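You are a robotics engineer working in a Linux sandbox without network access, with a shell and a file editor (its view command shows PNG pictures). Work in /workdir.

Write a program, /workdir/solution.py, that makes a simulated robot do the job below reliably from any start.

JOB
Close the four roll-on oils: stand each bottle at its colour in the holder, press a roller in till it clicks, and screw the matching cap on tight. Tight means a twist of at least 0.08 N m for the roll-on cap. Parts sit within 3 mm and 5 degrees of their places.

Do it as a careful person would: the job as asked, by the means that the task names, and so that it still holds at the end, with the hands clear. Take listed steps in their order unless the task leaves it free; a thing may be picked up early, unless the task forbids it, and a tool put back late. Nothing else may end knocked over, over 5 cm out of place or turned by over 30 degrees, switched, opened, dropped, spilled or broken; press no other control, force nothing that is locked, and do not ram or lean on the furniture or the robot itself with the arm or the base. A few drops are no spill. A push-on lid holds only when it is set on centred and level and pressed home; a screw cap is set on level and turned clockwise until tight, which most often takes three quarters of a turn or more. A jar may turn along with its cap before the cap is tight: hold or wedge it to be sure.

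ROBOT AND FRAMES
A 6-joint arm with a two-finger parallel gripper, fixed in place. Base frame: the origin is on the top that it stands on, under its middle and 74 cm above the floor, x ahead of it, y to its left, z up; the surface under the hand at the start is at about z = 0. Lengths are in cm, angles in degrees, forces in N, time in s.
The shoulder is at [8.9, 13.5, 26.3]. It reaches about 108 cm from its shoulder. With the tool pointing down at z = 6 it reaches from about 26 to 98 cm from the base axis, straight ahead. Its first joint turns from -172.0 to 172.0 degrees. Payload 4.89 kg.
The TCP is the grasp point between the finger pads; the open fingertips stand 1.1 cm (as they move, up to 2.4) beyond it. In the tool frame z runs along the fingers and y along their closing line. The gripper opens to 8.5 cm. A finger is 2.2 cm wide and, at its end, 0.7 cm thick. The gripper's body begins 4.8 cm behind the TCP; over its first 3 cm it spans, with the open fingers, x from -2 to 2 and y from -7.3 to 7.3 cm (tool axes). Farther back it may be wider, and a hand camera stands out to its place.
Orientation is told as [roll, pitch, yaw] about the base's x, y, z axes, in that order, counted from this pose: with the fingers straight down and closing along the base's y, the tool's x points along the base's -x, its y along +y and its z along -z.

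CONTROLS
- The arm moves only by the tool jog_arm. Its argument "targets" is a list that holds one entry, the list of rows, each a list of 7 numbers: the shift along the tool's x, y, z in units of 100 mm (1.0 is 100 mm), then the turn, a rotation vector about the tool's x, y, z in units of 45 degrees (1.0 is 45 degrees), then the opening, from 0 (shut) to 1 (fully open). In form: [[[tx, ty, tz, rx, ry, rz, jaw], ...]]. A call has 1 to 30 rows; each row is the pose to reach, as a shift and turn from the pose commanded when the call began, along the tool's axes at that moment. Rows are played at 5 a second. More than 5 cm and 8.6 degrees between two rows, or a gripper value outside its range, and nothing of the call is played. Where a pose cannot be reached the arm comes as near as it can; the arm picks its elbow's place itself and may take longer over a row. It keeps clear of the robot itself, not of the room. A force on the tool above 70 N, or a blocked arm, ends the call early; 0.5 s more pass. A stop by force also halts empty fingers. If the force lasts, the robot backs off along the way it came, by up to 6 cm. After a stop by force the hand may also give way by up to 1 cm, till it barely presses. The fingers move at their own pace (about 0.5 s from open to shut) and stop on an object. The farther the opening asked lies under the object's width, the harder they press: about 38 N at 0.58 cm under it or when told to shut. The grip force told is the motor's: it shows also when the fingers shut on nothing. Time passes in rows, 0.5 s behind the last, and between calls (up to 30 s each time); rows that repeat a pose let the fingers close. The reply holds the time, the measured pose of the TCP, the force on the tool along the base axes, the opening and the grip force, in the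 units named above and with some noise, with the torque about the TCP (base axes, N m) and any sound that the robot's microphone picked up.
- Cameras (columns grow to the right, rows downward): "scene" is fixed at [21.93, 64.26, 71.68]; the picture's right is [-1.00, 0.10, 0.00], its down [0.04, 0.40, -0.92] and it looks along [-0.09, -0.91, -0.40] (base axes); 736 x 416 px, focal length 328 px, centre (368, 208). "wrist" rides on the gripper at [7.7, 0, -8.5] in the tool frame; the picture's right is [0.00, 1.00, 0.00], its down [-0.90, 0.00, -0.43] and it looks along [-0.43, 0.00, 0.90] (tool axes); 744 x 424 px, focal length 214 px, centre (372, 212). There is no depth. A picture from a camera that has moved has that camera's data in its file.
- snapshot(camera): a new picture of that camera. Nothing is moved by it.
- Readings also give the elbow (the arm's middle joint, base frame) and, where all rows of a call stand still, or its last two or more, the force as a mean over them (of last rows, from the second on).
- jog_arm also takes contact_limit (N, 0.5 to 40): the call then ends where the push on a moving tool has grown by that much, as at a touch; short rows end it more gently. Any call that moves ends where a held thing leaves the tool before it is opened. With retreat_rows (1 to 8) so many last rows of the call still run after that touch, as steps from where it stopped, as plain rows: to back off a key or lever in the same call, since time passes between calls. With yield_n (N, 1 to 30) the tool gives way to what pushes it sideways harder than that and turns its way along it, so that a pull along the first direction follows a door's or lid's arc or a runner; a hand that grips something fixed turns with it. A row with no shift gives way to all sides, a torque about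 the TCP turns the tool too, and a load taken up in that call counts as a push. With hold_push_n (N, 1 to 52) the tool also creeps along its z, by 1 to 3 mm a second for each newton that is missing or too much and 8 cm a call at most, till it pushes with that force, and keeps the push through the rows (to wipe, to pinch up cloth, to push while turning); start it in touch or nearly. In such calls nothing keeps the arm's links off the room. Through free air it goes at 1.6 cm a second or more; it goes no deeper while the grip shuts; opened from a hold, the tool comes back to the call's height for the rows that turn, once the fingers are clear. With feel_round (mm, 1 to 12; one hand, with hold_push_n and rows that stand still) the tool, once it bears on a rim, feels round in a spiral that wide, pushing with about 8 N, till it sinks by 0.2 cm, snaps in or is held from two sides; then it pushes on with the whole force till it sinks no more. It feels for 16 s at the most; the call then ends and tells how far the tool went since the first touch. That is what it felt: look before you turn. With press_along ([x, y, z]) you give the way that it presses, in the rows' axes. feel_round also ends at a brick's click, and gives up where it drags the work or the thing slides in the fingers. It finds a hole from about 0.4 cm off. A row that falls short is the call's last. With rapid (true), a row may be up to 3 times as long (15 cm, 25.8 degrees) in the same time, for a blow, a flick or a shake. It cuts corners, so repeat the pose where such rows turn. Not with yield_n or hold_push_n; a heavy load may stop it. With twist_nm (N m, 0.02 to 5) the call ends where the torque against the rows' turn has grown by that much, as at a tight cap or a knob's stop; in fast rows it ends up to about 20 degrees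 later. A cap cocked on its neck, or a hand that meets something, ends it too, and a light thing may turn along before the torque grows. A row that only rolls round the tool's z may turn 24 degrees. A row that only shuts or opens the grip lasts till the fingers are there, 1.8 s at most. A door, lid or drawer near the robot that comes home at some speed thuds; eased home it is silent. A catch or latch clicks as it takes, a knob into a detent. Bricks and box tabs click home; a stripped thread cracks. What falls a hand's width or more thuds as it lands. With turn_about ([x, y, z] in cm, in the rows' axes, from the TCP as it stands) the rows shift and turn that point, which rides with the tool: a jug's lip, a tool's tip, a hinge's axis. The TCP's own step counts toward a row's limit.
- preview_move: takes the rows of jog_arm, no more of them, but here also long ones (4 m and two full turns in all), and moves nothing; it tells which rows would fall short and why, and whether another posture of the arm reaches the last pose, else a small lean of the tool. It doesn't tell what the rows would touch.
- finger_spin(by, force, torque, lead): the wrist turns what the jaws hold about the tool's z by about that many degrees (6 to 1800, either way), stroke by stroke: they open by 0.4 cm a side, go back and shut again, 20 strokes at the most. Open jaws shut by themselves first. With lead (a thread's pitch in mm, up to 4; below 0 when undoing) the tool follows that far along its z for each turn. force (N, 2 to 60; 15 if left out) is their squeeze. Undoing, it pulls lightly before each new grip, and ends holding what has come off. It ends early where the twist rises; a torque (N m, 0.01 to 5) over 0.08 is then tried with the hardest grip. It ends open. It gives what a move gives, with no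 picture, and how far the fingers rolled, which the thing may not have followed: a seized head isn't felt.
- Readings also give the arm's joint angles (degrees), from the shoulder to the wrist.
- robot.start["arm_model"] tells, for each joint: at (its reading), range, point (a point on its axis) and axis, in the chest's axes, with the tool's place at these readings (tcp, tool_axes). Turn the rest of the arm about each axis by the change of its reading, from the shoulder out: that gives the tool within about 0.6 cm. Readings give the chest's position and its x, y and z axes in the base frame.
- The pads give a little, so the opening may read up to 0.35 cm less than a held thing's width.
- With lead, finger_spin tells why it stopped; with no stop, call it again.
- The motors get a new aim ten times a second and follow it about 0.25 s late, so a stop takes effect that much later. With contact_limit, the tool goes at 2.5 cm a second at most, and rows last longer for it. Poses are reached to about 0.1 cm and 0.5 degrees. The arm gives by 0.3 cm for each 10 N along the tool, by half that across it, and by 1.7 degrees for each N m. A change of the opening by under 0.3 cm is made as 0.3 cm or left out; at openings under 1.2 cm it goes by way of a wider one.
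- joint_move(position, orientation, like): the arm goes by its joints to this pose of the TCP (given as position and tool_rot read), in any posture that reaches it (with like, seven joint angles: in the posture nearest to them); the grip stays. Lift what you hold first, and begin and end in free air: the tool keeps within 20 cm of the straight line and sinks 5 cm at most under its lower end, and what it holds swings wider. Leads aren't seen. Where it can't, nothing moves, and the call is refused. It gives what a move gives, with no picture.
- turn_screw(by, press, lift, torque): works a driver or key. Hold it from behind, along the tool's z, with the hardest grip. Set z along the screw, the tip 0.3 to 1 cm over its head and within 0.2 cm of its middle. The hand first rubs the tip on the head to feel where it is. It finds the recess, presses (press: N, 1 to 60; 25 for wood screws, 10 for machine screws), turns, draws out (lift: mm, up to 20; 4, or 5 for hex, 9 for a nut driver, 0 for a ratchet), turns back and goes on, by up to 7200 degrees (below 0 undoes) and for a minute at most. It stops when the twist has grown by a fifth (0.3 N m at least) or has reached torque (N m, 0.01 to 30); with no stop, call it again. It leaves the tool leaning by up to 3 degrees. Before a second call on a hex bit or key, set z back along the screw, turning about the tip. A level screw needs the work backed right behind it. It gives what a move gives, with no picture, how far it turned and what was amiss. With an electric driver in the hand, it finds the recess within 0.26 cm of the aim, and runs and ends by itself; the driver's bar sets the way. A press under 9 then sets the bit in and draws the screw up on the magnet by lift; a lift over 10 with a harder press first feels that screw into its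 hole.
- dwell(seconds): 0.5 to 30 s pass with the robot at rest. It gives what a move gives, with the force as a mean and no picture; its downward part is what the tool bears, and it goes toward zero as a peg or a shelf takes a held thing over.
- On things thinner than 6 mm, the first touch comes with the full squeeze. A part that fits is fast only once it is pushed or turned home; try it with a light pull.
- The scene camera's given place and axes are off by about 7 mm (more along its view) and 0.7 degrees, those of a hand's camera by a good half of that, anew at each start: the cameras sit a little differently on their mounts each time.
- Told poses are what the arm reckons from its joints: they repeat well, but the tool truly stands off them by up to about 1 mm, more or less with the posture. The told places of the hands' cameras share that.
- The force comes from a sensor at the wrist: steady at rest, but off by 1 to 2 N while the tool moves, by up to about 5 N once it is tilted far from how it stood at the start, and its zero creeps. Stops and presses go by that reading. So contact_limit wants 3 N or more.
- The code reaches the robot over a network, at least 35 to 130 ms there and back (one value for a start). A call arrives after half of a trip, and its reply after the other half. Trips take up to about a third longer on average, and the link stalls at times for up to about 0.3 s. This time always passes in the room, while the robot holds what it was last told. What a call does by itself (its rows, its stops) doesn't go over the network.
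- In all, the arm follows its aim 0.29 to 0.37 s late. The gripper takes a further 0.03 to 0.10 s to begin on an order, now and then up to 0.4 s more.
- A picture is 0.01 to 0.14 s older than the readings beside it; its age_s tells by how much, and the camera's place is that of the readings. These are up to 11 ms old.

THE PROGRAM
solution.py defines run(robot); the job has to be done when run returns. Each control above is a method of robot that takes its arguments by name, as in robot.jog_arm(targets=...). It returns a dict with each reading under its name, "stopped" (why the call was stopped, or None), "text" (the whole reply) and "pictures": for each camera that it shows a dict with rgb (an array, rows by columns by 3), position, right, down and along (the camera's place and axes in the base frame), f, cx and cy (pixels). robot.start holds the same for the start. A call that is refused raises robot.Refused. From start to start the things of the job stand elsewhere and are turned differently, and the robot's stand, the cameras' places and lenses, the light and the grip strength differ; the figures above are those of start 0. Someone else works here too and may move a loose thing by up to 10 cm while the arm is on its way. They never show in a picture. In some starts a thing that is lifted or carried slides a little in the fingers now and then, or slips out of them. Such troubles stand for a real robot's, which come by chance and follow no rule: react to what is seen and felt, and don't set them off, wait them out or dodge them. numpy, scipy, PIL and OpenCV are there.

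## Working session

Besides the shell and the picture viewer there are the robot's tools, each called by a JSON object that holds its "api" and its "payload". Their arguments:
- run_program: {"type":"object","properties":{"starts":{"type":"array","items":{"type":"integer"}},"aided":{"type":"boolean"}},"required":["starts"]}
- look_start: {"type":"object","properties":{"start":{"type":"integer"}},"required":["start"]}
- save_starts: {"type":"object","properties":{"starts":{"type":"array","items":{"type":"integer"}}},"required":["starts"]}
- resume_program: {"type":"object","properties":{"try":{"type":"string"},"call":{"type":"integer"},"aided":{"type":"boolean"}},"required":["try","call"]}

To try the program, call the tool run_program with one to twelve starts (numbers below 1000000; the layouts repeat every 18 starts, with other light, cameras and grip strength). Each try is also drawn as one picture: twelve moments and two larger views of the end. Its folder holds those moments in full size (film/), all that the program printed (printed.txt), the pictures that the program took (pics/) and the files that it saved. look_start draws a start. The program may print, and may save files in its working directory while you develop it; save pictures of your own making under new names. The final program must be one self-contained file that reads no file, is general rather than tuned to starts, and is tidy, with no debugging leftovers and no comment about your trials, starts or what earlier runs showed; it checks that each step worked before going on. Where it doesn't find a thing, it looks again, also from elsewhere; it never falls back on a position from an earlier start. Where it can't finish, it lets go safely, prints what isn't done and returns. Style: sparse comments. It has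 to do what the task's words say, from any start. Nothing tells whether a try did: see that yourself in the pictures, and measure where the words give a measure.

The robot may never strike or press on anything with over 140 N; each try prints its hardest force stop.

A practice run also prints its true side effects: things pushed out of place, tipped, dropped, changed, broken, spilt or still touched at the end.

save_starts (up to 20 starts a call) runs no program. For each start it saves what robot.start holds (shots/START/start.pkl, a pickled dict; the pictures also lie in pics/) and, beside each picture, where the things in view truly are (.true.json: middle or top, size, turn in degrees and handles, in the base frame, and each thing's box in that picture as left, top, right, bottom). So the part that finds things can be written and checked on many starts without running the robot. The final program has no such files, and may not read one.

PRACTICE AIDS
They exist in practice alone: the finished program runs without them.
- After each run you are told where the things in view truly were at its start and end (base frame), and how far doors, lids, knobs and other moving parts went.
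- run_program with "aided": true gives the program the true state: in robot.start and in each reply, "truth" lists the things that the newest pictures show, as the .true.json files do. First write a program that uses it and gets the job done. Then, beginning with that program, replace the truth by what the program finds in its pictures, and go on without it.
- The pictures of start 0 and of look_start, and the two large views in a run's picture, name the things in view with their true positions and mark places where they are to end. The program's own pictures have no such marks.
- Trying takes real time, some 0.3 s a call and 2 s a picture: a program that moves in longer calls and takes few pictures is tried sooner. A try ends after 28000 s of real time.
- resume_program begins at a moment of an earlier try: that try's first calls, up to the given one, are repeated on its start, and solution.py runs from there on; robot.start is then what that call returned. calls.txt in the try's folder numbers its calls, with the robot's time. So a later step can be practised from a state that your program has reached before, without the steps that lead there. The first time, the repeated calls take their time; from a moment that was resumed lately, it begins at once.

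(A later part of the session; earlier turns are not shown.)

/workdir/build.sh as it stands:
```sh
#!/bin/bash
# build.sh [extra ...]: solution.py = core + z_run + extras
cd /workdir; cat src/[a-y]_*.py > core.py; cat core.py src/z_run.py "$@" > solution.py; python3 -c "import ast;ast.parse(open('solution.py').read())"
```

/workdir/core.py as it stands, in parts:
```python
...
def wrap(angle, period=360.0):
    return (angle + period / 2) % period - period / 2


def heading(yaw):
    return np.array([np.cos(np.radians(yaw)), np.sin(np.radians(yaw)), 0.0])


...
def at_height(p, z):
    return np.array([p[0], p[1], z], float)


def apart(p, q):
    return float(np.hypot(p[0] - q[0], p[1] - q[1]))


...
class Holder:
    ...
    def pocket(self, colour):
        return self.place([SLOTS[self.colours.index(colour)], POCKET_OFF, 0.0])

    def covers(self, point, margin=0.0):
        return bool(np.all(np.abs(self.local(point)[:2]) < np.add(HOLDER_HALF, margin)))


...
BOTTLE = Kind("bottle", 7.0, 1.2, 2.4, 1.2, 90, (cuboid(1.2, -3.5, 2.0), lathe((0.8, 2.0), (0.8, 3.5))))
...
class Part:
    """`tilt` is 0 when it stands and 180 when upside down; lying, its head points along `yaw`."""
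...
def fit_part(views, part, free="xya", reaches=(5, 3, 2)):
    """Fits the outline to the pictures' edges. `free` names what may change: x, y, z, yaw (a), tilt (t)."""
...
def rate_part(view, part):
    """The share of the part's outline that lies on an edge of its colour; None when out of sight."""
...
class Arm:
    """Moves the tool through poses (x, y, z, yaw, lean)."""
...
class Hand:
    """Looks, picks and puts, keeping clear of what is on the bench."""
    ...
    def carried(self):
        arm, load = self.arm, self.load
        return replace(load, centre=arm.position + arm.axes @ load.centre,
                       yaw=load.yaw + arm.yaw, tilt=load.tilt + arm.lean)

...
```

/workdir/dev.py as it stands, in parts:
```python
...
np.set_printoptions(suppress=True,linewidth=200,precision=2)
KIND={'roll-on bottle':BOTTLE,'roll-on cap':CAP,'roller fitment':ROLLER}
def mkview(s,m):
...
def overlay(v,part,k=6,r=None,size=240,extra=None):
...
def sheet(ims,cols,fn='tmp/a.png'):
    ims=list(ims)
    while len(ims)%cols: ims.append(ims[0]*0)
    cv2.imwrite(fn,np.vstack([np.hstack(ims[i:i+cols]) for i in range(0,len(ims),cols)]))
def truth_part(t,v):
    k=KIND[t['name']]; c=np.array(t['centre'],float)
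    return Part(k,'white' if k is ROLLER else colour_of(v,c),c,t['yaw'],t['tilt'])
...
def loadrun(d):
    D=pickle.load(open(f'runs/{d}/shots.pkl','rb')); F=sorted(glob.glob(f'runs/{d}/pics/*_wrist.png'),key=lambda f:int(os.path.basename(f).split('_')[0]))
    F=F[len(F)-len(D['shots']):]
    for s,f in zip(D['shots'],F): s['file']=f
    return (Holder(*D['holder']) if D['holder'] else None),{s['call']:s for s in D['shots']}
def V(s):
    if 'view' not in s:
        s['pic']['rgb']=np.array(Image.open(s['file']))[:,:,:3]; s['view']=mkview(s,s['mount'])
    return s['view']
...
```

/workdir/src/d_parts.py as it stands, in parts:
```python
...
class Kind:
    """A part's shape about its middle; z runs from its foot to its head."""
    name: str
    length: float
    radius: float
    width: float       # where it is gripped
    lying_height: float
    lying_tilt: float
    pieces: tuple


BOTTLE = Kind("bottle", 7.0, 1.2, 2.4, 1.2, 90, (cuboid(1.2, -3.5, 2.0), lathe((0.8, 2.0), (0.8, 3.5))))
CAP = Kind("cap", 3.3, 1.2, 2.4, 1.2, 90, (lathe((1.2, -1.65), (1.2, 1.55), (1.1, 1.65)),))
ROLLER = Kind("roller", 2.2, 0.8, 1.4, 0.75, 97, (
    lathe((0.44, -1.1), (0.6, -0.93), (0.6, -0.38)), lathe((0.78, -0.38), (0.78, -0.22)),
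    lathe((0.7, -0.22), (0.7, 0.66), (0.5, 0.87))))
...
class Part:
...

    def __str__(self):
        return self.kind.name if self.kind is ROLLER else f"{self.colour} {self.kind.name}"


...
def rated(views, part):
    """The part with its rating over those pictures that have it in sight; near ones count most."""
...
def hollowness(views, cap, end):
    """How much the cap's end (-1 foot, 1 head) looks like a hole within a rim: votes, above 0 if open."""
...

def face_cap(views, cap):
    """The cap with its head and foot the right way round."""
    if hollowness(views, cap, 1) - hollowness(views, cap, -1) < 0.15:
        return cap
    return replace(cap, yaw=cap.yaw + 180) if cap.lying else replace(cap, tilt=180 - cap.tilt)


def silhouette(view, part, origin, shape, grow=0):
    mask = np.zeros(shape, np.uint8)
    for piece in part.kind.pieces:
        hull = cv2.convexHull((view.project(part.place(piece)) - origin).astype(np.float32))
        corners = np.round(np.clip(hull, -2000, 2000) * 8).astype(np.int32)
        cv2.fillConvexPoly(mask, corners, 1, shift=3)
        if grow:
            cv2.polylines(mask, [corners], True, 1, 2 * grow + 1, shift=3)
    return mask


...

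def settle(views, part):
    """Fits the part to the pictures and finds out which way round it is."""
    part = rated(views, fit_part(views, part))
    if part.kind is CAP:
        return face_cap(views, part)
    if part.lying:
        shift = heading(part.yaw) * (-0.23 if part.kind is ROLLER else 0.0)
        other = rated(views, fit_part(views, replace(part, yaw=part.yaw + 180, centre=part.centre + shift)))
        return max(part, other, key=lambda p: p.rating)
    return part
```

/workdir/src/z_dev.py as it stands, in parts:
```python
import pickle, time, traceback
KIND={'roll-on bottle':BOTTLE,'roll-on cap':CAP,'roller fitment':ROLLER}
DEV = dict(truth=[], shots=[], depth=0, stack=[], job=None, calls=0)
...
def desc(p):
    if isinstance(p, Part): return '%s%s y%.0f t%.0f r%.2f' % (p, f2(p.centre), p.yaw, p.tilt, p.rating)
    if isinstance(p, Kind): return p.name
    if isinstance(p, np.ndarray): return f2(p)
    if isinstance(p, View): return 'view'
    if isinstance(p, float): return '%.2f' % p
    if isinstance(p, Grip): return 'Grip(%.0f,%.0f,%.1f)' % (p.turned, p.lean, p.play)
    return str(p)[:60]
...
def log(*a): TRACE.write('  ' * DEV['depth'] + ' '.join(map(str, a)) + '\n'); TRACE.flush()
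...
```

```bash
cd /workdir && grep -n "!!\|> fit" runs/012_start5/trace.txt | head -50; awk '/> fit bottle green/{f=1} f{print} /> fit roller/{if(f)exit}' runs/012_start5/trace.txt | cut -c1-200 | head -120
```

```text
28:> fit bottle green
36:  !! 29 Trouble('the green bottle slipped out of the fingers')
38:> fit bottle purple
57:> fit bottle pink
76:> fit bottle orange
95:> fit bottle green
139:> fit roller orange
180:> fit roller green
280:  !! 268 Trouble('the roller does not go in')
285:> fit roller pink
307:> fit roller purple
348:> fit roller green
449:  !! 424 Trouble('the roller does not go in')
453:> fit roller green
535:  !! 477 Trouble('the roller does not go in')
539:> fit roller green
621:  !! 530 Trouble('the roller does not go in')
625:> fit roller green
707:  !! 586 Trouble('the roller does not go in')
712:> fit cap purple
745:> fit cap pink
810:> fit cap orange
856:> fit roller green
938:  !! 816 Trouble('the roller does not go in')
943:> fit roller green
1025:  !! 872 Trouble('the roller does not go in')
1029:> fit roller green
1111:  !! 926 Trouble('the roller does not go in')
1115:> fit roller green
1197:  !! 982 Trouble('the roller does not go in')
1201:> fit roller green
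1283:  !! 1035 Trouble('the roller does not go in')
> fit bottle green
  > pick green bottle[70.17 -31.27 3.50] y56 t0 r0.92 Grip(270,0,1.4)
    > hover green bottle[70.17 -31.27 3.50] y56 t0 r0.92 Grip(270,0,1.4)
      #25 look 
      = green bottle[70.19 -31.26 3.50] y55 t0 r0.95 TRUE-est [0.01 0.06 0.00] tilt 0
    > close_on green bottle[70.19 -31.26 3.50] y55 t0 r0.95 Grip(270,0,1.4)
      gap 2.42 force 26.9 load green bottle[0.01 -0.00 2.56] y0 t0 r0.95
    #29 jog_arm {} [70.2, -31.23, 10.38] [0.7, -0.6, -0.1] 1.4 stopped in row 4: the held thing left the tool; the commanded pose is  []
  !! 29 Trouble('the green bottle slipped out of the fingers')
> recover
> fit bottle purple
  > pick purple bottle[78.84 -3.50 3.50] y90 t0 r0.89 Grip(270,0,1.4)
    > hover purple bottle[78.84 -3.50 3.50] y90 t0 r0.89 Grip(270,0,1.4)
      #34 look 
      = purple bottle[78.79 -3.51 3.50] y89 t0 r0.93 TRUE-est [0.01 0.01 0.00] tilt 0
    > close_on purple bottle[78.79 -3.51 3.50] y89 t0 r0.93 Grip(270,0,1.4)
      gap 2.42 force 27.3 load purple bottle[-0.02 -0.00 2.44] y0 t0 r0.93
    = True
  > insert purple
    > line_up [64.35 -24.05 0.00] 3.25 -90.03
      foot [64.31 -23.95 3.26] lean 0.40
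    > sink
      > bears_within 0.85
        #46 jog_arm {'contact_limit': 4.0} [64.34, -24.01, 6.71] [0.4, -0.4, 0.0] 2.42 stopped in row 11: the force on the tool changed by as much as was ask []
        = True
        foot [64.35 -24.01 0.77] lean 0.10
  > inspect bottle purple
    #51 look 
    = True
> fit bottle pink
  > pick pink bottle[76.90 -17.76 3.50] y3 t0 r0.95 Grip(0,0,1.4)
    > hover pink bottle[76.90 -17.76 3.50] y3 t0 r0.95 Grip(0,0,1.4)
      #54 look 
      = pink bottle[76.85 -17.78 3.50] y2 t0 r0.93 TRUE-est [-0.05 0.08 0.00] tilt 0
    > close_on pink bottle[76.85 -17.78 3.50] y2 t0 r0.93 Grip(0,0,1.4)
      gap 2.42 force 27.4 load pink bottle[0.04 -0.00 2.57] y0 t0 r0.93
    = True
  > insert pink
    > line_up [58.15 -24.04 0.00] 3.25 -90.03
      foot [58.17 -24.03 3.30] lean 0.00
    > sink
      > bears_within 0.85
        #66 jog_arm {'contact_limit': 4.0} [58.16, -24.11, 6.66] [-0.1, -0.5, 0.6] 2.42 stopped in row 11: the force on the tool changed by as much as was ask []
        = True
        foot [58.16 -24.07 0.59] lean -0.10
  > inspect bottle pink
    #71 look 
    = True
> fit bottle orange
  > pick orange bottle[77.79 -26.14 3.50] y26 t0 r0.91 Grip(270,0,1.4)
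    > hover orange bottle[77.79 -26.14 3.50] y26 t0 r0.91 Grip(270,0,1.4)
      #74 look 
      = orange bottle[77.74 -26.14 3.50] y25 t0 r0.94 TRUE-est [-0.04 0.04 0.00] tilt 0
    > close_on orange bottle[77.74 -26.14 3.50] y25 t0 r0.94 Grip(270,0,1.4)
      gap 2.42 force 27.4 load orange bottle[-0.03 -0.00 2.55] y0 t0 r0.94
    = True
  > insert orange
    > line_up [45.75 -24.04 0.00] 3.25 -90.03
      foot [45.74 -23.99 3.31] lean 0.30
    > sink
      > bears_within 0.85
        #86 jog_arm {'contact_limit': 4.0} [45.75, -24.01, 6.63] [0.3, -0.8, 1.1] 2.42 stopped in row 12: the force on the tool changed by as much as was ask []
        = True
        foot [45.75 -24.05 0.58] lean -0.10
  > inspect bottle orange
    #91 look 
    = True
> fit bottle green
  > pick green bottle[71.62 -32.04 1.20] y136 t90 r0.57 Grip(180,0,1.4)
    > hover green bottle[71.62 -32.04 1.20] y136 t90 r0.57 Grip(180,0,1.4)
      #94 look 
      = green bottle[71.68 -32.06 1.20] y135 t90 r0.69 TRUE-est [1.02 -0.94 0.00] tilt 90
    > close_on green bottle[71.68 -32.06 1.20] y135 t90 r0.69 Grip(180,0,1.4)
      gap 2.42 force 27.7 load green bottle[0.02 0.00 1.46] y-180 t90 r0.69
    = True
  > set_aside
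    > put green bottle[64.06 -2.55 1.20] y9 t90 r0.69
      #102 jog_arm {'contact_limit': 3.0} [64.14, -2.59, 5.03] [0.2, -0.3, -0.7] 2.42 stopped in row 4: the force on the tool changed by as much as was aske []
  > pick green bottle[64.06 -2.55 1.20] y9 t90 r0.69 Grip(0,50,1.4)
    > hover green bottle[64.06 -2.55 1.20] y9 t90 r0.69 Grip(0,50,1.4)
      #109 look 
      = green bottle[63.73 -2.66 1.20] y9 t90 r0.76 TRUE-est [-1.43 -0.24 0.00] tilt 90
    > close_on green bottle[63.73 -2.66 1.20] y9 t90 r0.76 Grip(0,50,1.4)
      gap 2.42 force 27.4 load green bottle[-0.27 0.00 1.83] y0 t40 r0.76
    = True
  > put green bottle[63.67 -2.69 3.50] y9 t0 r0.76
    #117 jog_arm {'contact_limit': 3.0} [62.32, -2.89, 6.35] [1.1, -0.7, 0.5] 2.42 stopped in row 6: the force on the tool changed by as much as was aske []
  > pick green bottle[63.67 -2.69 3.50] y9 t0 r0.76 Grip(0,0,1.4)
    > hover green bottle[63.67 -2.69 3.50] y9 t0 r0.76 Grip(0,0,1.4)
      #122 look 
      = green bottle[64.43 -2.56 3.50] y8 t0 r0.58 TRUE-est [-0.63 -0.04 0.00] tilt 180
    > close_on green bottle[64.43 -2.56 3.50] y8 t0 r0.58 Grip(0,0,1.4)
      gap 2.42 force 28.4 load green bottle[0.06 -0.00 2.58] y0 t0 r0.58
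    = True
  > insert green
    > line_up [51.95 -24.04 0.00] 3.25 -90.03
      foot [51.94 -24.02 3.25] lean -0.00
    > sink
      > bears_within 0.85
        #131 jog_arm {'contact_limit': 4.0} [51.95, -24.1, 9.07] [0.3, -0.3, 0.1] 2.42 stopped in row 3: the force on the tool changed by as much as was aske []
        = False
        foot [51.96 -24.04 2.99] lean -0.00
      #132 jog_arm {'hold_push_n': 8, 'feel_round': 3} [51.97, -24.44, 7.62] [0.2, -0.4, 0.7] 2.42 stopped in row 10: it sank and bears again, or is held from two sides; ['mean force: [-0.44, -0.12, 5
      #133 jog_arm {'hold_push_n': 1.5} [51.97, -24.44, 7.63] [-0.3, -0.5, 0.5] 2.42 None ['mean force: [-0.06, -0.21, 0.73]']
      > bears_within 1.80
        #134 jog_arm {'contact_limit': 4.0} [51.97, -24.44, 7.63] [0.0, -0.7, 0.6] 2.42 stopped in row 2: the force on the tool changed by as much as was aske []
        = True
        foot [51.97 -24.29 1.55] lean 0.80
  > inspect bottle green
    #139 look 
    = True
> fit roller orange
```

View /workdir/runs/012_start5/film.png

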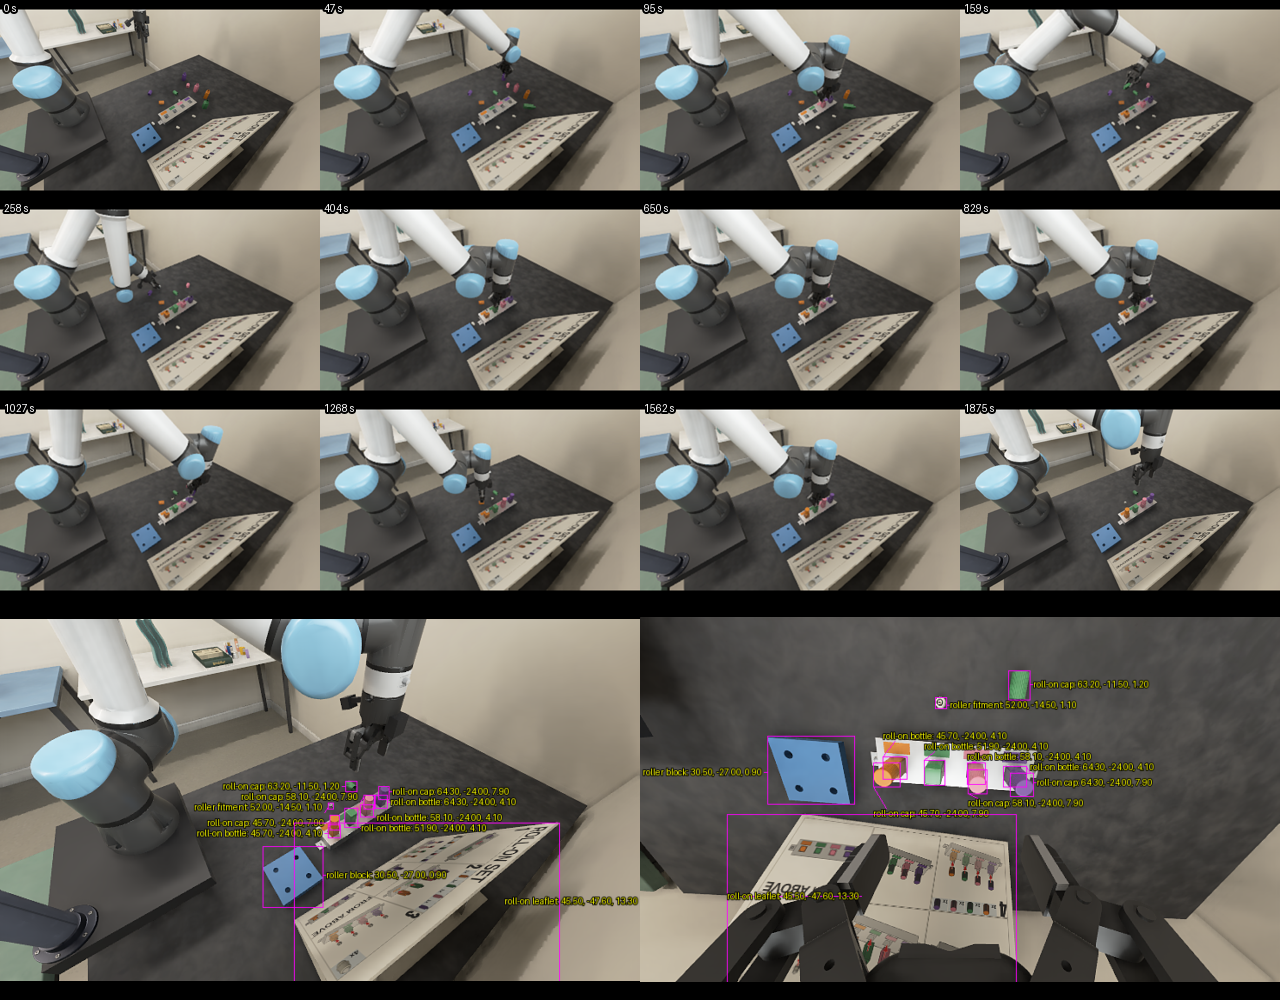

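```bash
cd /workdir && cat > t26.py <<'EOF'
from dev import *
h,S=loadrun('012_start5')
ims=[]
for c,ce,yaw,tilt in ((94,[71.68,-32.06,1.2],135,90),(109,[63.73,-2.66,1.2],9,90),(122,[64.43,-2.56,3.5],8,0)):
    v=V(S[c]); p=Part(BOTTLE,'green',np.array(ce),yaw,tilt)
    ims.append(overlay(v,p,size=300,r=60,extra='%.2f'%rate_part(v,p)))
    t=min([t for t in S[c]['truth'] if t['name']=='roll-on bottle'],key=lambda t:apart(t['centre'],ce)); print(t)
    q=Part(BOTTLE,'green',np.array(t['centre']),yaw+180*(tilt==90),t['tilt']); q=fit_part([v],q)
    ims.append(overlay(v,q,size=300,r=60,extra='%.2f'%rate_part(v,q)))
v=V(S[139]); p=Part(BOTTLE,'green',at_height(h.pocket('green'),4.1),h.yaw,0)
ims+= [overlay(v,p,size=300,r=60), overlay(v,replace(p,tilt=180),size=300,r=60)]
sheet(ims,4)
EOF
python3 t26.py; sed -n '95,100p;180,215p' runs/012_start5/trace.txt | cut -c1-200; grep -n "foot" runs/012_start[013]/trace.txt | grep -v "      foot" | head
```

```text
{'name': 'roll-on bottle', 'centre': [72.7, -33.0, 1.2], 'size': [2.4, 2.4, 7.0], 'yaw': 45.0, 'tilt': 90, 'foot_top_z': [0.0, 2.4]}
{'name': 'roll-on bottle', 'centre': [62.3, -2.9, 1.2], 'size': [2.4, 2.4, 7.0], 'yaw': -81.0, 'tilt': 90, 'foot_top_z': [0.0, 2.4]}
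{'name': 'roll-on bottle', 'centre': [63.8, -2.6, 3.5], 'size': [2.4, 2.4, 7.0], 'yaw': -81.0, 'tilt': 180, 'foot_top_z': [0.0, 7.0]}
> fit bottle green
  > pick green bottle[71.62 -32.04 1.20] y136 t90 r0.57 Grip(180,0,1.4)
    > hover green bottle[71.62 -32.04 1.20] y136 t90 r0.57 Grip(180,0,1.4)
      #94 look 
      = green bottle[71.68 -32.06 1.20] y135 t90 r0.69 TRUE-est [1.02 -0.94 0.00] tilt 90
    > close_on green bottle[71.68 -32.06 1.20] y135 t90 r0.69 Grip(180,0,1.4)
> fit roller green
  > pick roller[47.29 -32.25 0.75] y472 t97 r0.89 Grip(0,0,1.4)
    > hover roller[47.29 -32.25 0.75] y472 t97 r0.89 Grip(0,0,1.4)
      #194 look 
      = roller[47.27 -32.19 0.75] y471 t97 r0.84 TRUE-est [-0.07 0.09 -0.05] tilt 97
    > close_on roller[47.27 -32.19 0.75] y471 t97 r0.84 Grip(0,0,1.4)
      gap 1.52 force 29.0 load roller[-0.02 -0.00 1.88] y0 t97 r0.84
    = True
  > set_aside
    > put roller[58.06 0.46 0.75] y-14 t97 r0.84
  > pick roller[58.06 0.46 0.75] y-14 t97 r0.84 Grip(0,60,1.4)
    > hover roller[58.06 0.46 0.75] y-14 t97 r0.84 Grip(0,60,1.4)
      #208 look 
      = roller[57.98 0.46 0.75] y-15 t97 r0.91 TRUE-est [0.02 -0.06 -0.05] tilt 97
    > close_on roller[57.98 0.46 0.75] y-15 t97 r0.91 Grip(0,60,1.4)
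      gap 1.33 force 24.9 load roller[-0.44 -0.00 2.51] y0 t37 r0.91
    = True
  > put roller[57.90 0.40 1.10] y-15 t0 r0.91
    #216 jog_arm {'contact_limit': 3.0} [56.15, 0.83, 2.83] [1.2, -0.8, 0.1] 1.33 stopped in row 10: the force on the tool changed by as much as was ask []
  > pick roller[57.90 0.40 1.10] y-15 t0 r0.91 Grip(0,0,1.4)
    > hover roller[57.90 0.40 1.10] y-15 t0 r0.91 Grip(0,0,1.4)
      #222 look 
      = roller[57.91 0.41 1.10] y-15 t0 r0.97 TRUE-est [-0.01 -0.01 0.00] tilt 0
    > close_on roller[57.91 0.41 1.10] y-15 t0 r0.97 Grip(0,0,1.4)
      gap 1.33 force 23.5 load roller[0.07 -0.00 2.26] y0 t0 r0.97
    = True
  > insert green
    > line_up [51.95 -24.04 0.00] 7.85 -90.03
      foot [51.95 -24.09 7.83] lean -0.30
    > sink
      > bears_within 7.30
        #234 jog_arm {'contact_limit': 4.0} [51.91, -24.15, 10.97] [-0.3, -0.3, 0.4] 1.33 stopped in row 3: the force on the tool changed by as much as was aske []
        = False
        foot [51.90 -24.10 7.61] lean -0.50
      #235 jog_arm {'hold_push_n': 8, 'feel_round': 3} [51.86, -24.31, 10.93] [0.7, 1.2, 7.2] 1.33 None ['mean force: [-0.37, -0.13, 7.56]', 'the tool went since the first touch: [-0.1, -0.17, -0.04]'
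      #236 jog_arm {'hold_push_n': 1.5} [51.74, -24.33, 10.93] [-0.7, -0.6, 2.5] 1.33 None ['mean force: [0.18, -0.19, 2.97]']
```

View /workdir/tmp/a.png

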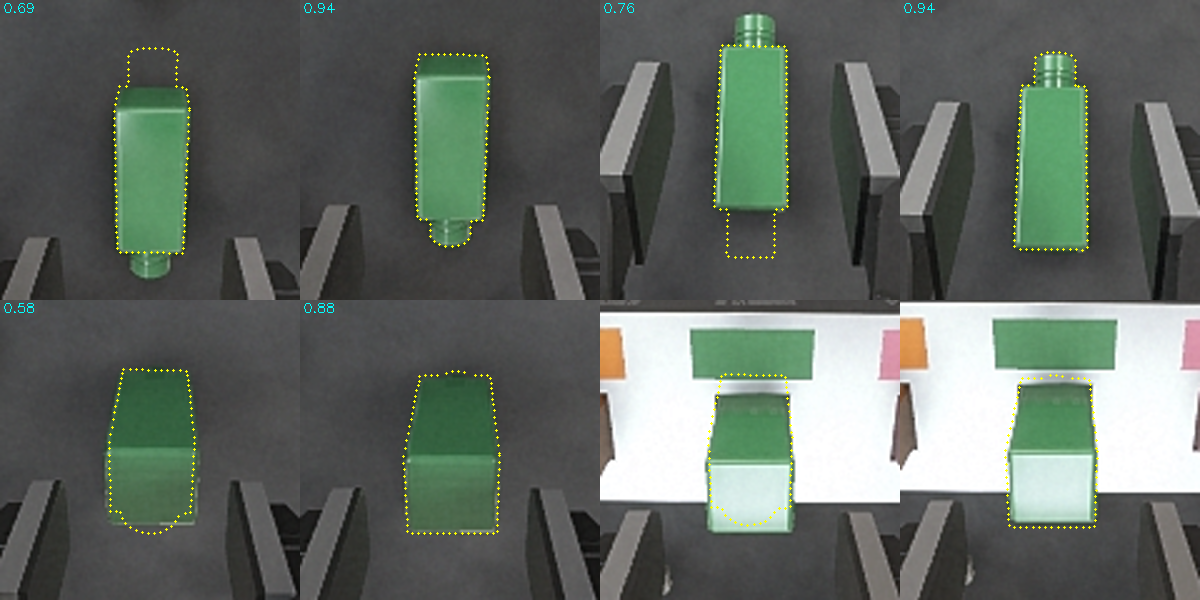

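```bash
cd /workdir && python3 - <<'EOF'
def sub(fn, a, b):
    s=open(fn).read(); assert s.count(a)==1, (fn,a); open(fn,'w').write(s.replace(a,b))
f='src/d_parts.py'
sub(f,'''    width: float       # where it is gripped
''','''    width: float       # where it is gripped
    body: float        # the height of its body's middle
''')
sub(f,'Kind("bottle", 7.0, 1.2, 2.4, 1.2,','Kind("bottle", 7.0, 1.2, 2.4, -0.75, 1.2,')
sub(f,'Kind("cap", 3.3, 1.2, 2.4, 1.2,','Kind("cap", 3.3, 1.2, 2.4, 0.0, 1.2,')
sub(f,'Kind("roller", 2.2, 0.8, 1.4, 0.75,','Kind("roller", 2.2, 0.8, 1.4, -0.12, 0.75,')
sub(f,'''    def __str__(self):''','''    def flipped(self):
        """End for end; lying, its body stays where it is."""
        if self.lying:
            return replace(self, yaw=self.yaw + 180, centre=self.centre + 2 * self.kind.body * heading(self.yaw))
        return replace(self, tilt=180 - self.tilt)

    def __str__(self):''')
s=open(f).read()
a=s.index('def face_cap'); b=s.index('def silhouette'); s=s[:a]+s[b:]
a=s.index('def settle')
s=s[:a]+'''def settle(views, part):
    """Fits the part to the pictures and finds out which way round it is."""
    part = rated(views, fit_part(views, part))
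    if part.kind is CAP:
        return part.flipped() if hollowness(views, part, 1) - hollowness(views, part, -1) > 0.15 else part
    if part.kind is ROLLER and not part.lying:
        return part
    other = rated(views, fit_part(views, part.flipped(), reaches=(7, 5, 3, 2)))
    return max(part, other, key=lambda p: p.rating + 0.08 * p.upright)
'''
open(f,'w').write(s)
EOF
./build.sh src/z_dev.py; cat > t27.py <<'EOF'
from dev import *
import sys
R=[]
for d in sys.argv[1:]:
    h,S=loadrun(d)
    cal=list(S.values())[-1]['mount']
    for c,s in S.items():
        if not s['truth'] or not(s['tag'].endswith('hover') or s['tag'].startswith('survey')): continue
        s['mount']=cal; v=V(s)
        for t in s['truth']:
            if t['name']=='roll-on bottle' and not h.covers(t['centre']) and apart(t['centre'],v.position)<22:
                p=truth_part(t,v)
                if p.lying: p.yaw+=90
                p=rated([v],fit_part([v],p))
                if p.rating<.3: continue
                o=rated([v],fit_part([v],p.flipped(),reaches=(7,5,3,2)))
                R.append((p.rating-o.rating,d,c,s['tag'][-6:],str(p),t['tilt'],round(p.rating,2),round(o.rating,2)))
R.sort(); print(len(R))
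for r in R[:14]: print(r)
print([r for r in R if r[5]!=0])
EOF
python3 t27.py 012_start0 012_start1 012_start3 012_start5
```

```text
51
(np.float64(-0.4811623908325403), '012_start5', 54, '/hover', 'green bottle', 90, np.float64(0.39), np.float64(0.87))
(np.float64(-0.021525041941818923), '012_start5', 109, '/hover', 'green bottle', 90, np.float64(0.52), np.float64(0.54))
(np.float64(0.02813790475201705), '012_start5', 94, '/hover', 'green bottle', 90, np.float64(0.53), np.float64(0.5))
(np.float64(0.12045601709828957), '012_start5', 7, 'ook_at', 'orange bottle', 0, np.float64(0.92), np.float64(0.8))
(np.float64(0.1431349298125668), '012_start3', 7, 'ook_at', 'green bottle', 0, np.float64(0.9), np.float64(0.76))
(np.float64(0.16664777562079514), '012_start0', 7, 'ook_at', 'purple bottle', 0, np.float64(0.96), np.float64(0.79))
(np.float64(0.16897054125428157), '012_start0', 7, 'ook_at', 'orange bottle', 0, np.float64(0.95), np.float64(0.78))
(np.float64(0.17567910363377282), '012_start3', 7, 'ook_at', 'orange bottle', 0, np.float64(0.94), np.float64(0.77))
(np.float64(0.18678526870615741), '012_start0', 10, 'ook_at', 'green bottle', 0, np.float64(0.75), np.float64(0.56))
(np.float64(0.19417024215994716), '012_start5', 7, 'ook_at', 'pink bottle', 0, np.float64(0.98), np.float64(0.79))
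(np.float64(0.21758597512132172), '012_start1', 7, 'ook_at', 'purple bottle', 0, np.float64(0.98), np.float64(0.76))
(np.float64(0.2262765802394473), '012_start3', 25, 'ook_at', 'purple bottle', 0, np.float64(0.89), np.float64(0.67))
(np.float64(0.23117716925094745), '012_start0', 7, 'ook_at', 'green bottle', 0, np.float64(0.94), np.float64(0.71))
(np.float64(0.23166540652829004), '012_start0', 10, 'ook_at', 'pink bottle', 0, np.float64(0.97), np.float64(0.74))
[(np.float64(-0.4811623908325403), '012_start5', 54, '/hover', 'green bottle', 90, np.float64(0.39), np.float64(0.87)), (np.float64(-0.021525041941818923), '012_start5', 109, '/hover', 'green bottle', 90, np.float64(0.52), np.float64(0.54)), (np.float64(0.02813790475201705), '012_start5', 94, '/hover', 'green bottle', 90, np.float64(0.53), np.float64(0.5)), (np.float64(0.29315948688174975), '012_start5', 122, '/hover', 'green bottle', 180, np.float64(0.88), np.float64(0.58))]
```

```bash
cd /workdir && python3 - <<'EOF'
def sub(fn, a, b):
    s=open(fn).read(); assert s.count(a)==1, (fn,a); open(fn,'w').write(s.replace(a,b))
f='src/d_parts.py'
sub(f,'''        """End for end; lying, its body stays where it is."""
        if self.lying:
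            return replace(self, yaw=self.yaw + 180, centre=self.centre + 2 * self.kind.body * heading(self.yaw))
        return replace(self, tilt=180 - self.tilt)
''','''        return replace(self, yaw=self.yaw + 180) if self.lying else replace(self, tilt=180 - self.tilt)
''')
sub(f,'''    body: float        # the height of its body's middle
''','''    neck: float        # how far its outline may slip lengthwise
''')
sub(f,'2.4, -0.75, 1.2,','2.4, 1.5, 1.2,'); sub(f,'1.4, -0.12, 0.75,','1.4, 0.23, 0.75,')
s=open(f).read()
a=s.index('    other = rated(views, fit_part(views, part.flipped()')
s=s[:a]+'''    others = [replace(p, centre=p.centre + shift * part.kind.neck * heading(part.yaw))
              for p in (part, part.flipped()) for shift in ((0, 1, -1) if part.lying else (0,))]
    others = [rated(views, fit_part(views, p, reaches=(7, 5, 3, 2))) for p in others[1:]]
    return max(part, *others, key=lambda p: p.rating + 0.08 * p.upright)
'''
open(f,'w').write(s)
EOF
./build.sh src/z_dev.py; cat > t27.py <<'EOF'
from dev import *
import sys
rng=np.random.default_rng(0)
for d in sys.argv[1:]:
    h,S=loadrun(d); n=0;bad=0
    cal=list(S.values())[-1]['mount']
    for c,s in S.items():
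        if not s['truth'] or not(s['tag'].endswith('hover')): continue
        s['mount']=cal; v=V(s)
        for t in s['truth']:
            if t['name'] in('roll-on bottle','roller fitment') and not h.covers(t['centre']) and apart(t['centre'],s['reply']['position'])<4 and 45<t['tilt']<135:
                p=truth_part(t,v); p.centre[2]=p.kind.lying_height
                out=[]
                for dy in((90,270) if p.kind is BOTTLE else (0,90,180,270)):
                    q=settle([v],replace(p,yaw=p.yaw+dy,centre=p.centre+[*rng.normal(0,.2,2),0])); out.append(q)
                out=[q for q in out if q.rating>.7]
                n+=1
                if p.kind is BOTTLE or len(out)<2 or max(abs(wrap(q.yaw-out[0].yaw)) for q in out)>20: print(d,c,p,[(round(wrap(q.yaw)),round(q.rating,2),round(apart(q.centre,p.centre),2)) for q in out])
    print(d,n)
EOF
python3 t27.py 012_start0 012_start1 012_start3 012_start5
```

```text
012_start0 8
012_start1 217 roller [(-37, np.float64(0.91), 0.03), (151, np.float64(0.71), 0.23), (-37, np.float64(0.91), 0.03)]
012_start1 8
012_start3 10
012_start5 94 green bottle [(-45, np.float64(0.94), 0.13), (-45, np.float64(0.94), 0.13)]
012_start5 109 green bottle [(-171, np.float64(0.94), 0.05), (-171, np.float64(0.94), 0.05)]
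012_start5 10
```

```bash
cd /workdir && cat > src/z_drop.py <<'EOF'
# practice only: lets go of the load in mid-air now and then
DROP = dict(rows=None, rng=None, left=4)
_close_on, _jog = Hand.close_on, Arm.jog
def close_on(self, part, grip):
    _close_on(self, part, grip)
    if DROP['rng'] is None: DROP['rng'] = np.random.default_rng(int(abs(self.arm.robot.start['pictures']['scene']['position'][0]) * 1000) + SEED)
    rng = DROP['rng']
    DROP['rows'] = int(rng.integers(2, 42)) if DROP['left'] and rng.random() < 0.2 else None
def jog(self, rows, **options):
    job = DEV['job']
    if job and job.hand.load and DROP['rows'] is not None and set(options) <= {'contact_limit'}:
        k = DROP['rows']; DROP['rows'] -= len(rows)
        if k < len(rows) and not options:
            DROP['rows'] = None; DROP['left'] -= 1
            k = min(k, 23); wide = (self.gap + 0.7) / 8.5
            rows = rows[:k] + [r[:6] + [wide] for r in rows[k:k + 2]]
            rows += [rows[-1]] * 2 + [rows[-1][:6] + [self.jaw / 8.5]] * 3
            _jog(self, rows); log('DROPPED', desc(job.hand.carried())); print('drop', desc(job.hand.carried()))
            return 'the held thing left the tool'
        if DROP['rows'] < 0: DROP['rows'] = 0
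    return _jog(self, rows, **options)
Hand.close_on, Arm.jog = close_on, jog
SEED = 0
EOF
./build.sh src/z_dev.py src/z_drop.py
```

```text
(no output)
```

{"api": "run_program", "payload": {"starts": [2,6,7,8], "aided": true}}

```text
start 2: the program ran to its end; ended at 1475 s after 871 calls; force stops 0; side effects: none; picture: runs/013_start2/film.png
truly, at the start (base frame, cm): roll-on bottle middle [75.3, -23.3, 3.5], turned 169.0 degrees; roll-on bottle middle [64.5, -35.1, 3.5], turned -87.0 degrees; roll-on bottle middle [57.9, -12.6, 3.5], turned 103.0 degrees; roll-on bottle middle [82.5, -35.4, 3.5], turned 60.0 degrees; roller fitment middle [55.5, -34.5, 0.7], turned 97.0 degrees; roll-on cap middle [27.4, -21.8, 1.2], turned 70.0 degrees; roller fitment middle [17.5, -35.0, 0.7], turned -25.0 degrees; roll-on cap middle [66.8, -25.9, 1.7], turned 154.0 degrees; roller fitment middle [45.4, -34.9, 0.7], turned -163.0 degrees; roll-on cap middle [41.5, -16.8, 1.2], turned -128.0 degrees; roller fitment middle [35.8, -19.3, 0.7], turned -20.0 degrees; roll-on cap middle [53.5, -20.2, 1.2], turned -151.0 degrees
truly, at the end (base frame, cm): roll-on bottle middle [59.3, -29.0, 4.1], turned 91.0 degrees; roll-on bottle middle [53.1, -29.0, 4.1], turned -90.0 degrees; roll-on bottle middle [46.9, -29.0, 4.1], turned 1.0 degrees; roll-on bottle middle [40.7, -29.0, 4.1], turned 2.0 degrees; roll-on cap middle [59.3, -29.0, 7.9], turned 80.0 degrees; roll-on cap middle [66.8, -25.9, 1.7], turned 154.0 degrees; roll-on cap middle [46.9, -29.0, 7.9], turned -74.0 degrees; roller fitment middle [53.2, -29.0, 8.2], turned 172.0 degrees; roll-on cap middle [40.7, -29.0, 7.9], turned -103.0 degrees; roll-on leaflet middle [47.3, -55.8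, 13.3], turned 178.0 degrees; roller block middle [25.5, -32.0, 0.9], turned 180.0 degrees
drop roller[49.98 -7.55 3.62] y-27 t0 r0.88
Trying again: the roller slipped out of the fingers.
drop roller[53.21 -10.43 10.65] y-29 t-0 r0.96
Trying again: the roller slipped out of the fingers.
drop roller[53.27 -29.07 11.69] y-90 t-0 r0.93
Trying again: the roller slipped out of the fingers.
Trying again: the fingers met something on their way down to the roller.
Trying again: the fingers met something on their way down to the roller.
Trying again: the fingers met something on their way down to the roller.
Trying again: the fingers met something on their way down to the roller.
Trying again: the fingers met something on their way down to the roller.
Trying again: the fingers met something on their way down to the roller.
Trying again: the fingers met something on their way down to the roller.
Trying again: the fingers met something on their way down to the roller.
drop orange cap[53.05 -13.29 8.66] y-33 t35 r0.90
Trying again: the orange cap slipped out of the fingers.
Trying again: the fingers met something on their way down to the purple cap.
Trying again: the fingers met something on their way down to the purple cap.
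Trying again: the fingers met something on their way down to the purple cap.
Trying again: the fingers met something on their way down to the purple cap.
Trying again: the fingers met something on their way down to the purple cap.
Trying again: the fingers met something on their way down to the roller.
Trying again: the fingers met something on their way down to the roller.
Trying again: the fingers met something on their way down to the roller.
Trying again: the fingers met something on their way down to the roller.
Trying again: the fingers met something on their way down to the roller.
Trying again: the fingers met something on their way down to the roller.
Trying again: the fingers met something on their way down to the roller.
Trying again: the roller does not go in.
Trying again: no roller for the pink oil is to be seen.
Trying again: no clear way for the arm.
Not done: press a roller into the pink bottle.
Not done: screw the pink cap on.
END time 1475.2 cpu 26 calls 871 pics 99

start 6: the program ran to its end; ended at 1998 s after 1443 calls; force stops 0; side effects: none; picture: runs/013_start6/film.png
truly, at the start (base frame, cm): roll-on bottle middle [74.7, -27.8, 3.5], turned -22.0 degrees; roll-on bottle middle [64.1, -31.5, 3.5], turned -21.0 degrees; roll-on bottle middle [73.1, -20.7, 3.5], turned -123.0 degrees; roll-on bottle middle [88.7, -29.6, 3.5], turned 156.0 degrees; roller fitment middle [63.5, -7.8, 0.7], turned 72.0 degrees; roll-on cap middle [36.3, -11.1, 1.2], turned -141.0 degrees; roller fitment middle [43.9, -7.0, 0.7], turned 21.0 degrees; roll-on cap middle [65.4, -15.2, 1.2], turned -154.0 degrees; roller fitment middle [44.1, -32.1, 0.7], turned -113.0 degrees; roll-on cap middle [40.2, -16.4, 1.2], turned 13.0 degrees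; roller fitment middle [40.8, -35.8, 0.7], turned 2.0 degrees; roll-on cap middle [50.9, -11.6, 1.2], turned 36.0 degrees; roller block middle [30.5, -27.0, 0.9], turned 180.0 degrees
truly, at the end (base frame, cm): roll-on bottle middle [64.3, -24.0, 4.1], turned -90.0 degrees; roll-on bottle middle [60.4, -29.8, 1.2], turned 156.0 degrees; roll-on bottle middle [51.9, -24.0, 4.1], turned -180.0 degrees; roll-on bottle middle [45.7, -24.0, 4.1], turned 91.0 degrees; roll-on cap middle [64.3, -24.0, 8.4], turned 101.0 degrees; roll-on cap middle [65.4, -15.2, 1.2], turned -154.0 degrees; roller fitment middle [43.0, -16.7, 0.8], turned 158.0 degrees; roll-on cap middle [40.2, -16.7, 1.1], turned -79.0 degrees; roller fitment middle [40.8, -35.8, 0.7], turned 2.0 degrees; roll-on cap middle [45.7, -24.0, 7.9], turned 81.0 degrees; roll-on leaflet middle [52.3, -50.9, 13.3], turned 178.0 degrees; roller block middle [30.5, -27.0, 0.9], turned 180.0 degrees
Trying again: the green bottle slipped out of the fingers.
drop pink bottle[64.11 -31.54 13.96] y-21 t0 r0.91
Trying again: the pink bottle slipped out of the fingers.
Trying again: no bottle for the green oil is to be seen.
Trying again: the fingers met something on their way down to the pink bottle.
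Trying again: the fingers met something on their way down to the pink bottle.
Trying again: the fingers met something on their way down to the pink bottle.
Trying again: the fingers met something on their way down to the pink bottle.
Trying again: no bottle for the green oil is to be seen.
Trying again: no bottle for the green oil is to be seen.
Trying again: no bottle for the green oil is to be seen.
drop roller[45.55 -23.95 11.69] y-90 t0 r0.94
Trying again: the roller slipped out of the fingers.
drop purple cap[64.35 -24.01 11.11] y-90 t-0 r0.90
Trying again: the purple cap slipped out of the fingers.
Trying again: no cap for the purple oil is to be seen.
Trying again: no cap for the purple oil is to be seen.
Trying again: no cap for the purple oil is to be seen.
Trying again: no cap for the purple oil is to be seen.
Trying again: the fingers met something on their way down to the pink bottle.
Trying again: the fingers met something on their way down to the pink bottle.
Trying again: the fingers met something on their way down to the pink bottle.
Trying again: the fingers met something on their way down to the pink bottle.
Trying again: the fingers met something on their way down to the pink bottle.
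Trying again: no bottle for the green oil is to be seen.
Trying again: no bottle for the green oil is to be seen.
Trying again: no bottle for the green oil is to be seen.
Trying again: no bottle for the green oil is to be seen.
Trying again: no bottle for the green oil is to be seen.
Trying again: no cap for the purple oil is to be seen.
Trying again: no cap for the purple oil is to be seen.
Trying again: no cap for the purple oil is to be seen.
Trying again: no cap for the purple oil is to be seen.
Trying again: no cap for the purple oil is to be seen.
Not done: stand the green bottle in the holder.
Not done: stand the pink bottle in the holder.
Not done: press a roller into the green bottle.
Not done: press a roller into the pink bottle.
Not done: screw the green cap on.
Not done: screw the pink cap on.
Not done: screw the purple cap on.
END time 1997.8 cpu 38 calls 1443 pics 369

start 7: the program ran to its end; ended at 2203 s after 1362 calls; force stops 0; side effects: none; picture: runs/013_start7/film.png
truly, at the start (base frame, cm): roll-on bottle middle [76.2, -15.1, 3.5], turned -159.0 degrees; roll-on bottle middle [60.7, -36.5, 3.5], turned 74.0 degrees; roll-on bottle middle [69.6, -34.8, 3.5], turned 173.0 degrees; roll-on bottle middle [84.6, -18.9, 3.5], turned -41.0 degrees; roller fitment middle [35.9, -37.4, 0.7], turned -31.0 degrees; roll-on cap middle [41.0, -11.6, 1.2], turned -37.0 degrees; roller fitment middle [15.9, -28.0, 0.7], turned 163.0 degrees; roll-on cap middle [58.5, -21.0, 1.2], turned 32.0 degrees; roller fitment middle [43.0, -36.5, 0.7], turned -115.0 degrees; roll-on cap middle [50.5, -20.8, 1.2], turned -174.0 degrees; roller fitment middle [21.2, -20.2, 0.7], turned -77.0 degrees; roll-on cap middle [56.3, -12.0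, 1.2], turned -13.0 degrees
truly, at the end (base frame, cm): roll-on bottle middle [59.3, -29.0, 4.1], turned 91.0 degrees; roll-on bottle middle [53.1, -29.0, 4.1], turned 1.0 degrees; roll-on bottle middle [46.9, -29.0, 4.1], turned 92.0 degrees; roll-on bottle middle [40.7, -29.0, 4.1], turned -90.0 degrees; roll-on cap middle [41.0, -11.6, 1.2], turned -37.0 degrees; roller fitment middle [59.3, -29.0, 8.0], turned 49.0 degrees; roll-on cap middle [53.1, -29.0, 7.9], turned -65.0 degrees; roll-on cap middle [46.9, -29.0, 7.9], turned -21.0 degrees; roller fitment middle [59.0, -19.6, 1.1], turned -79.0 degrees; roll-on cap middle [56.3, -12.0, 1.2], turned -13.0 degrees; roll-on leaflet middle [48.6, -53.3, 13.3], turned 174.0 degrees; roller block middle [25.5, -32.0, 0.9], turned 180.0 degrees
drop orange bottle[40.73 -28.94 6.77] y-90 t0 r0.78
Trying again: the orange bottle slipped out of the fingers.
Trying again: no bottle for the orange oil is to be seen.
Trying again: no bottle for the orange oil is to be seen.
Trying again: no bottle for the orange oil is to be seen.
Trying again: no bottle for the orange oil is to be seen.
drop roller[59.35 -29.04 9.19] y-90 t0 r0.99
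Trying again: the roller slipped out of the fingers.
drop roller[27.90 -19.70 11.26] y-322 t97 r0.88
Trying again: the roller slipped out of the fingers.
Trying again: the roller does not go in.
Trying again: the roller does not go in.
Trying again: the roller does not go in.
drop pink cap[60.40 -20.63 11.65] y170 t90 r0.96
Trying again: the pink cap slipped out of the fingers.
Trying again: no bottle for the orange oil is to be seen.
Trying again: no bottle for the orange oil is to be seen.
Trying again: no bottle for the orange oil is to be seen.
Trying again: no bottle for the orange oil is to be seen.
Trying again: no bottle for the orange oil is to be seen.
Trying again: the roller does not go in.
Trying again: the roller does not go in.
Trying again: the roller does not go in.
Trying again: the roller does not go in.
Trying again: the roller does not go in.
Not done: stand the orange bottle in the holder.
Not done: press a roller into the orange bottle.
Not done: press a roller into the purple bottle.
Not done: screw the orange cap on.
Not done: screw the purple cap on.
END time 2202.8 cpu 24 calls 1362 pics 212

start 8: the program ran to its end; ended at 1073 s after 589 calls; force stops 0; side effects: none; picture: runs/013_start8/film.png
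truly, at the start (base frame, cm): roll-on bottle middle [87.9, -35.7, 3.5], turned -88.0 degrees; roll-on bottle middle [69.2, -34.7, 3.5], turned 129.0 degrees; roll-on bottle middle [64.6, -25.9, 3.5], turned 39.0 degrees; roll-on bottle middle [70.8, -24.5, 3.5], turned -51.0 degrees; roller fitment middle [55.8, -35.1, 0.7], turned 6.0 degrees; roll-on cap middle [39.0, -19.9, 1.2], turned 27.0 degrees; roller fitment middle [34.3, -25.9, 0.7], turned -105.0 degrees; roll-on cap middle [47.9, -4.8, 1.2], turned 136.0 degrees; roller fitment middle [45.3, -22.5, 0.7], turned -43.0 degrees; roll-on cap middle [62.6, -11.9, 1.2], turned -147.0 degrees; roller fitment middle [26.2, -18.4, 0.7], turned 171.0 degrees; roll-on cap middle [61.1, -18.3, 1.2], turned 145.0 degrees
truly, at the end (base frame, cm): roll-on bottle middle [59.3, -29.0, 4.1], turned 91.0 degrees; roll-on bottle middle [53.1, -29.0, 4.1], turned 90.0 degrees; roll-on bottle middle [46.9, -29.0, 4.1], turned -88.0 degrees; roll-on bottle middle [40.7, -29.0, 4.1], turned -89.0 degrees; roll-on cap middle [59.3, -29.0, 7.9], turned -20.0 degrees; roll-on cap middle [53.1, -29.0, 7.9], turned -40.0 degrees; roll-on cap middle [46.9, -29.0, 7.9], turned -25.0 degrees; roll-on cap middle [40.7, -29.0, 7.9], turned 119.0 degrees; roll-on leaflet middle [52.8, -55.4, 13.3], turned 176.0 degrees; roller block middle [25.5, -32.0, 0.9], turned 180.0 degrees
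Trying again: the purple bottle slipped out of the fingers.
drop purple bottle[68.02 -22.54 9.02] y-31 t-0 r0.90
Trying again: the purple bottle slipped out of the fingers.
Trying again: no clear way for the arm.
drop orange cap[53.17 -16.27 8.75] y-10 t21 r0.84
Trying again: the orange cap slipped out of the fingers.
drop purple cap[50.21 -16.19 8.81] y-12 t55 r0.93
Trying again: the purple cap slipped out of the fingers.
All four oils are closed.
END time 1073.3 cpu 12 calls 589 pics 60
```

```bash
cd /workdir && for s in 6 8; do echo == $s; grep -n -m1 -B9 -A22 "held thing left" runs/013_start$s/trace.txt | cut -c1-190; done; echo; grep -n -B8 -A1 "fingers met" runs/013_start6/trace.txt | cut -c1-200 | head -24
```

```text
== 6
== 8
64-    #59 look 
65-    = True
66-> fit bottle purple
67-  > pick purple bottle[87.87 -35.68 3.50] y0 t0 r0.94 Grip(0,0,1.4)
68-    > hover purple bottle[87.87 -35.68 3.50] y0 t0 r0.94 Grip(0,0,1.4)
69-      #62 look 
70-      = purple bottle[87.79 -35.64 3.50] y1 t0 r0.92 TRUE-est [0.11 -0.06 0.00] tilt 0
71-    > close_on purple bottle[87.79 -35.64 3.50] y1 t0 r0.92 Grip(0,0,1.4)
72-      gap 2.42 force 39.5 load purple bottle[-0.04 0.00 2.52] y0 t-0 r0.92
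73:    #66 jog_arm {} [87.82, -35.55, 10.68] [0.3, 0.2, -0.7] 1.44 stopped in row 5: the held thing left the tool; the commanded pose is  []
74-  !! 66 Trouble('the purple bottle slipped out of the fingers')
75-> recover
76-> fit bottle green
77-  > pick green bottle[64.54 -25.85 3.50] y40 t0 r0.79 Grip(0,0,1.4)
78-    > hover green bottle[64.54 -25.85 3.50] y40 t0 r0.79 Grip(0,0,1.4)
79-      #71 look 
80-      = green bottle[64.57 -25.83 3.50] y39 t0 r0.66 TRUE-est [0.03 -0.07 0.00] tilt 0
81-    > close_on green bottle[64.57 -25.83 3.50] y39 t0 r0.66 Grip(0,0,1.4)
82-      gap 2.42 force 37.1 load green bottle[-0.02 -0.00 2.48] y0 t0 r0.66
83-    = True
84-  > insert green
85-    > line_up [46.86 -28.94 0.00] 3.25 -90.04
86-      foot [46.85 -28.92 3.27] lean -0.20
87-    > sink
88-      > bears_within 0.85
89-        #83 jog_arm {'contact_limit': 4.0} [46.89, -28.89, 6.59] [-0.2, 0.4, 0.3] 2.42 stopped in row 11: the force on the tool changed by as much as was ask []
90-        = True
91-        foot [46.86 -28.92 0.61] lean -0.10
92-  > inspect bottle green
93-    #88 look 
94-    = True
95-> fit bottle purple

135-  !! 137 Trouble('no bottle for the green oil is to be seen')
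136-> recover
137-> fit bottle pink
138-  > pick pink bottle[60.35 -29.84 1.20] y155 t90 r0.75 Grip(0,-30,1.4)
139-    > hover pink bottle[60.35 -29.84 1.20] y155 t90 r0.75 Grip(0,-30,1.4)
140-      #142 look 
141-      = pink bottle[60.29 -29.78 1.20] y156 t90 r0.84 TRUE-est [0.11 -0.02 0.00] tilt 90
142-    #144 jog_arm {'contact_limit': 6.0} [61.39, -30.32, 4.23] [0.4, -3.3, -0.2] 3.8 stopped in row 15: the force on the tool changed by as much as was ask []
143:  !! 144 Trouble('the fingers met something on their way down to the pink bottle')
144-> recover
145-> fit bottle pink
146-  > pick pink bottle[60.29 -29.78 1.20] y156 t90 r0.84 Grip(0,0,0.7)
147-    > hover pink bottle[60.29 -29.78 1.20] y156 t90 r0.84 Grip(0,0,0.7)
148-      #149 look 
149-      = pink bottle[60.28 -29.86 1.20] y156 t90 r0.59 TRUE-est [0.12 0.06 0.00] tilt 90
150-    #151 jog_arm {'contact_limit': 6.0} [60.28, -29.96, 4.24] [0.6, -1.4, -1.1] 3.08 stopped in row 16: the force on the tool changed by as much as was ask []
151:  !! 151 Trouble('the fingers met something on their way down to the pink bottle')
152-> recover
153-> fit bottle pink
154-  > pick pink bottle[60.28 -29.86 1.20] y156 t90 r0.59 Grip(0,0,0.7)
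155-    > hover pink bottle[60.28 -29.86 1.20] y156 t90 r0.59 Grip(0,0,0.7)
156-      #156 look 
157-      = pink bottle[60.29 -29.76 1.20] y156 t90 r0.76 TRUE-est [0.11 -0.04 0.00] tilt 90
158-    #158 jog_arm {'contact_limit': 6.0} [60.3, -29.89, 4.44] [1.3, -1.3, 0.1] 3.08 stopped in row 16: the force on the tool changed by as much as was ask []
```

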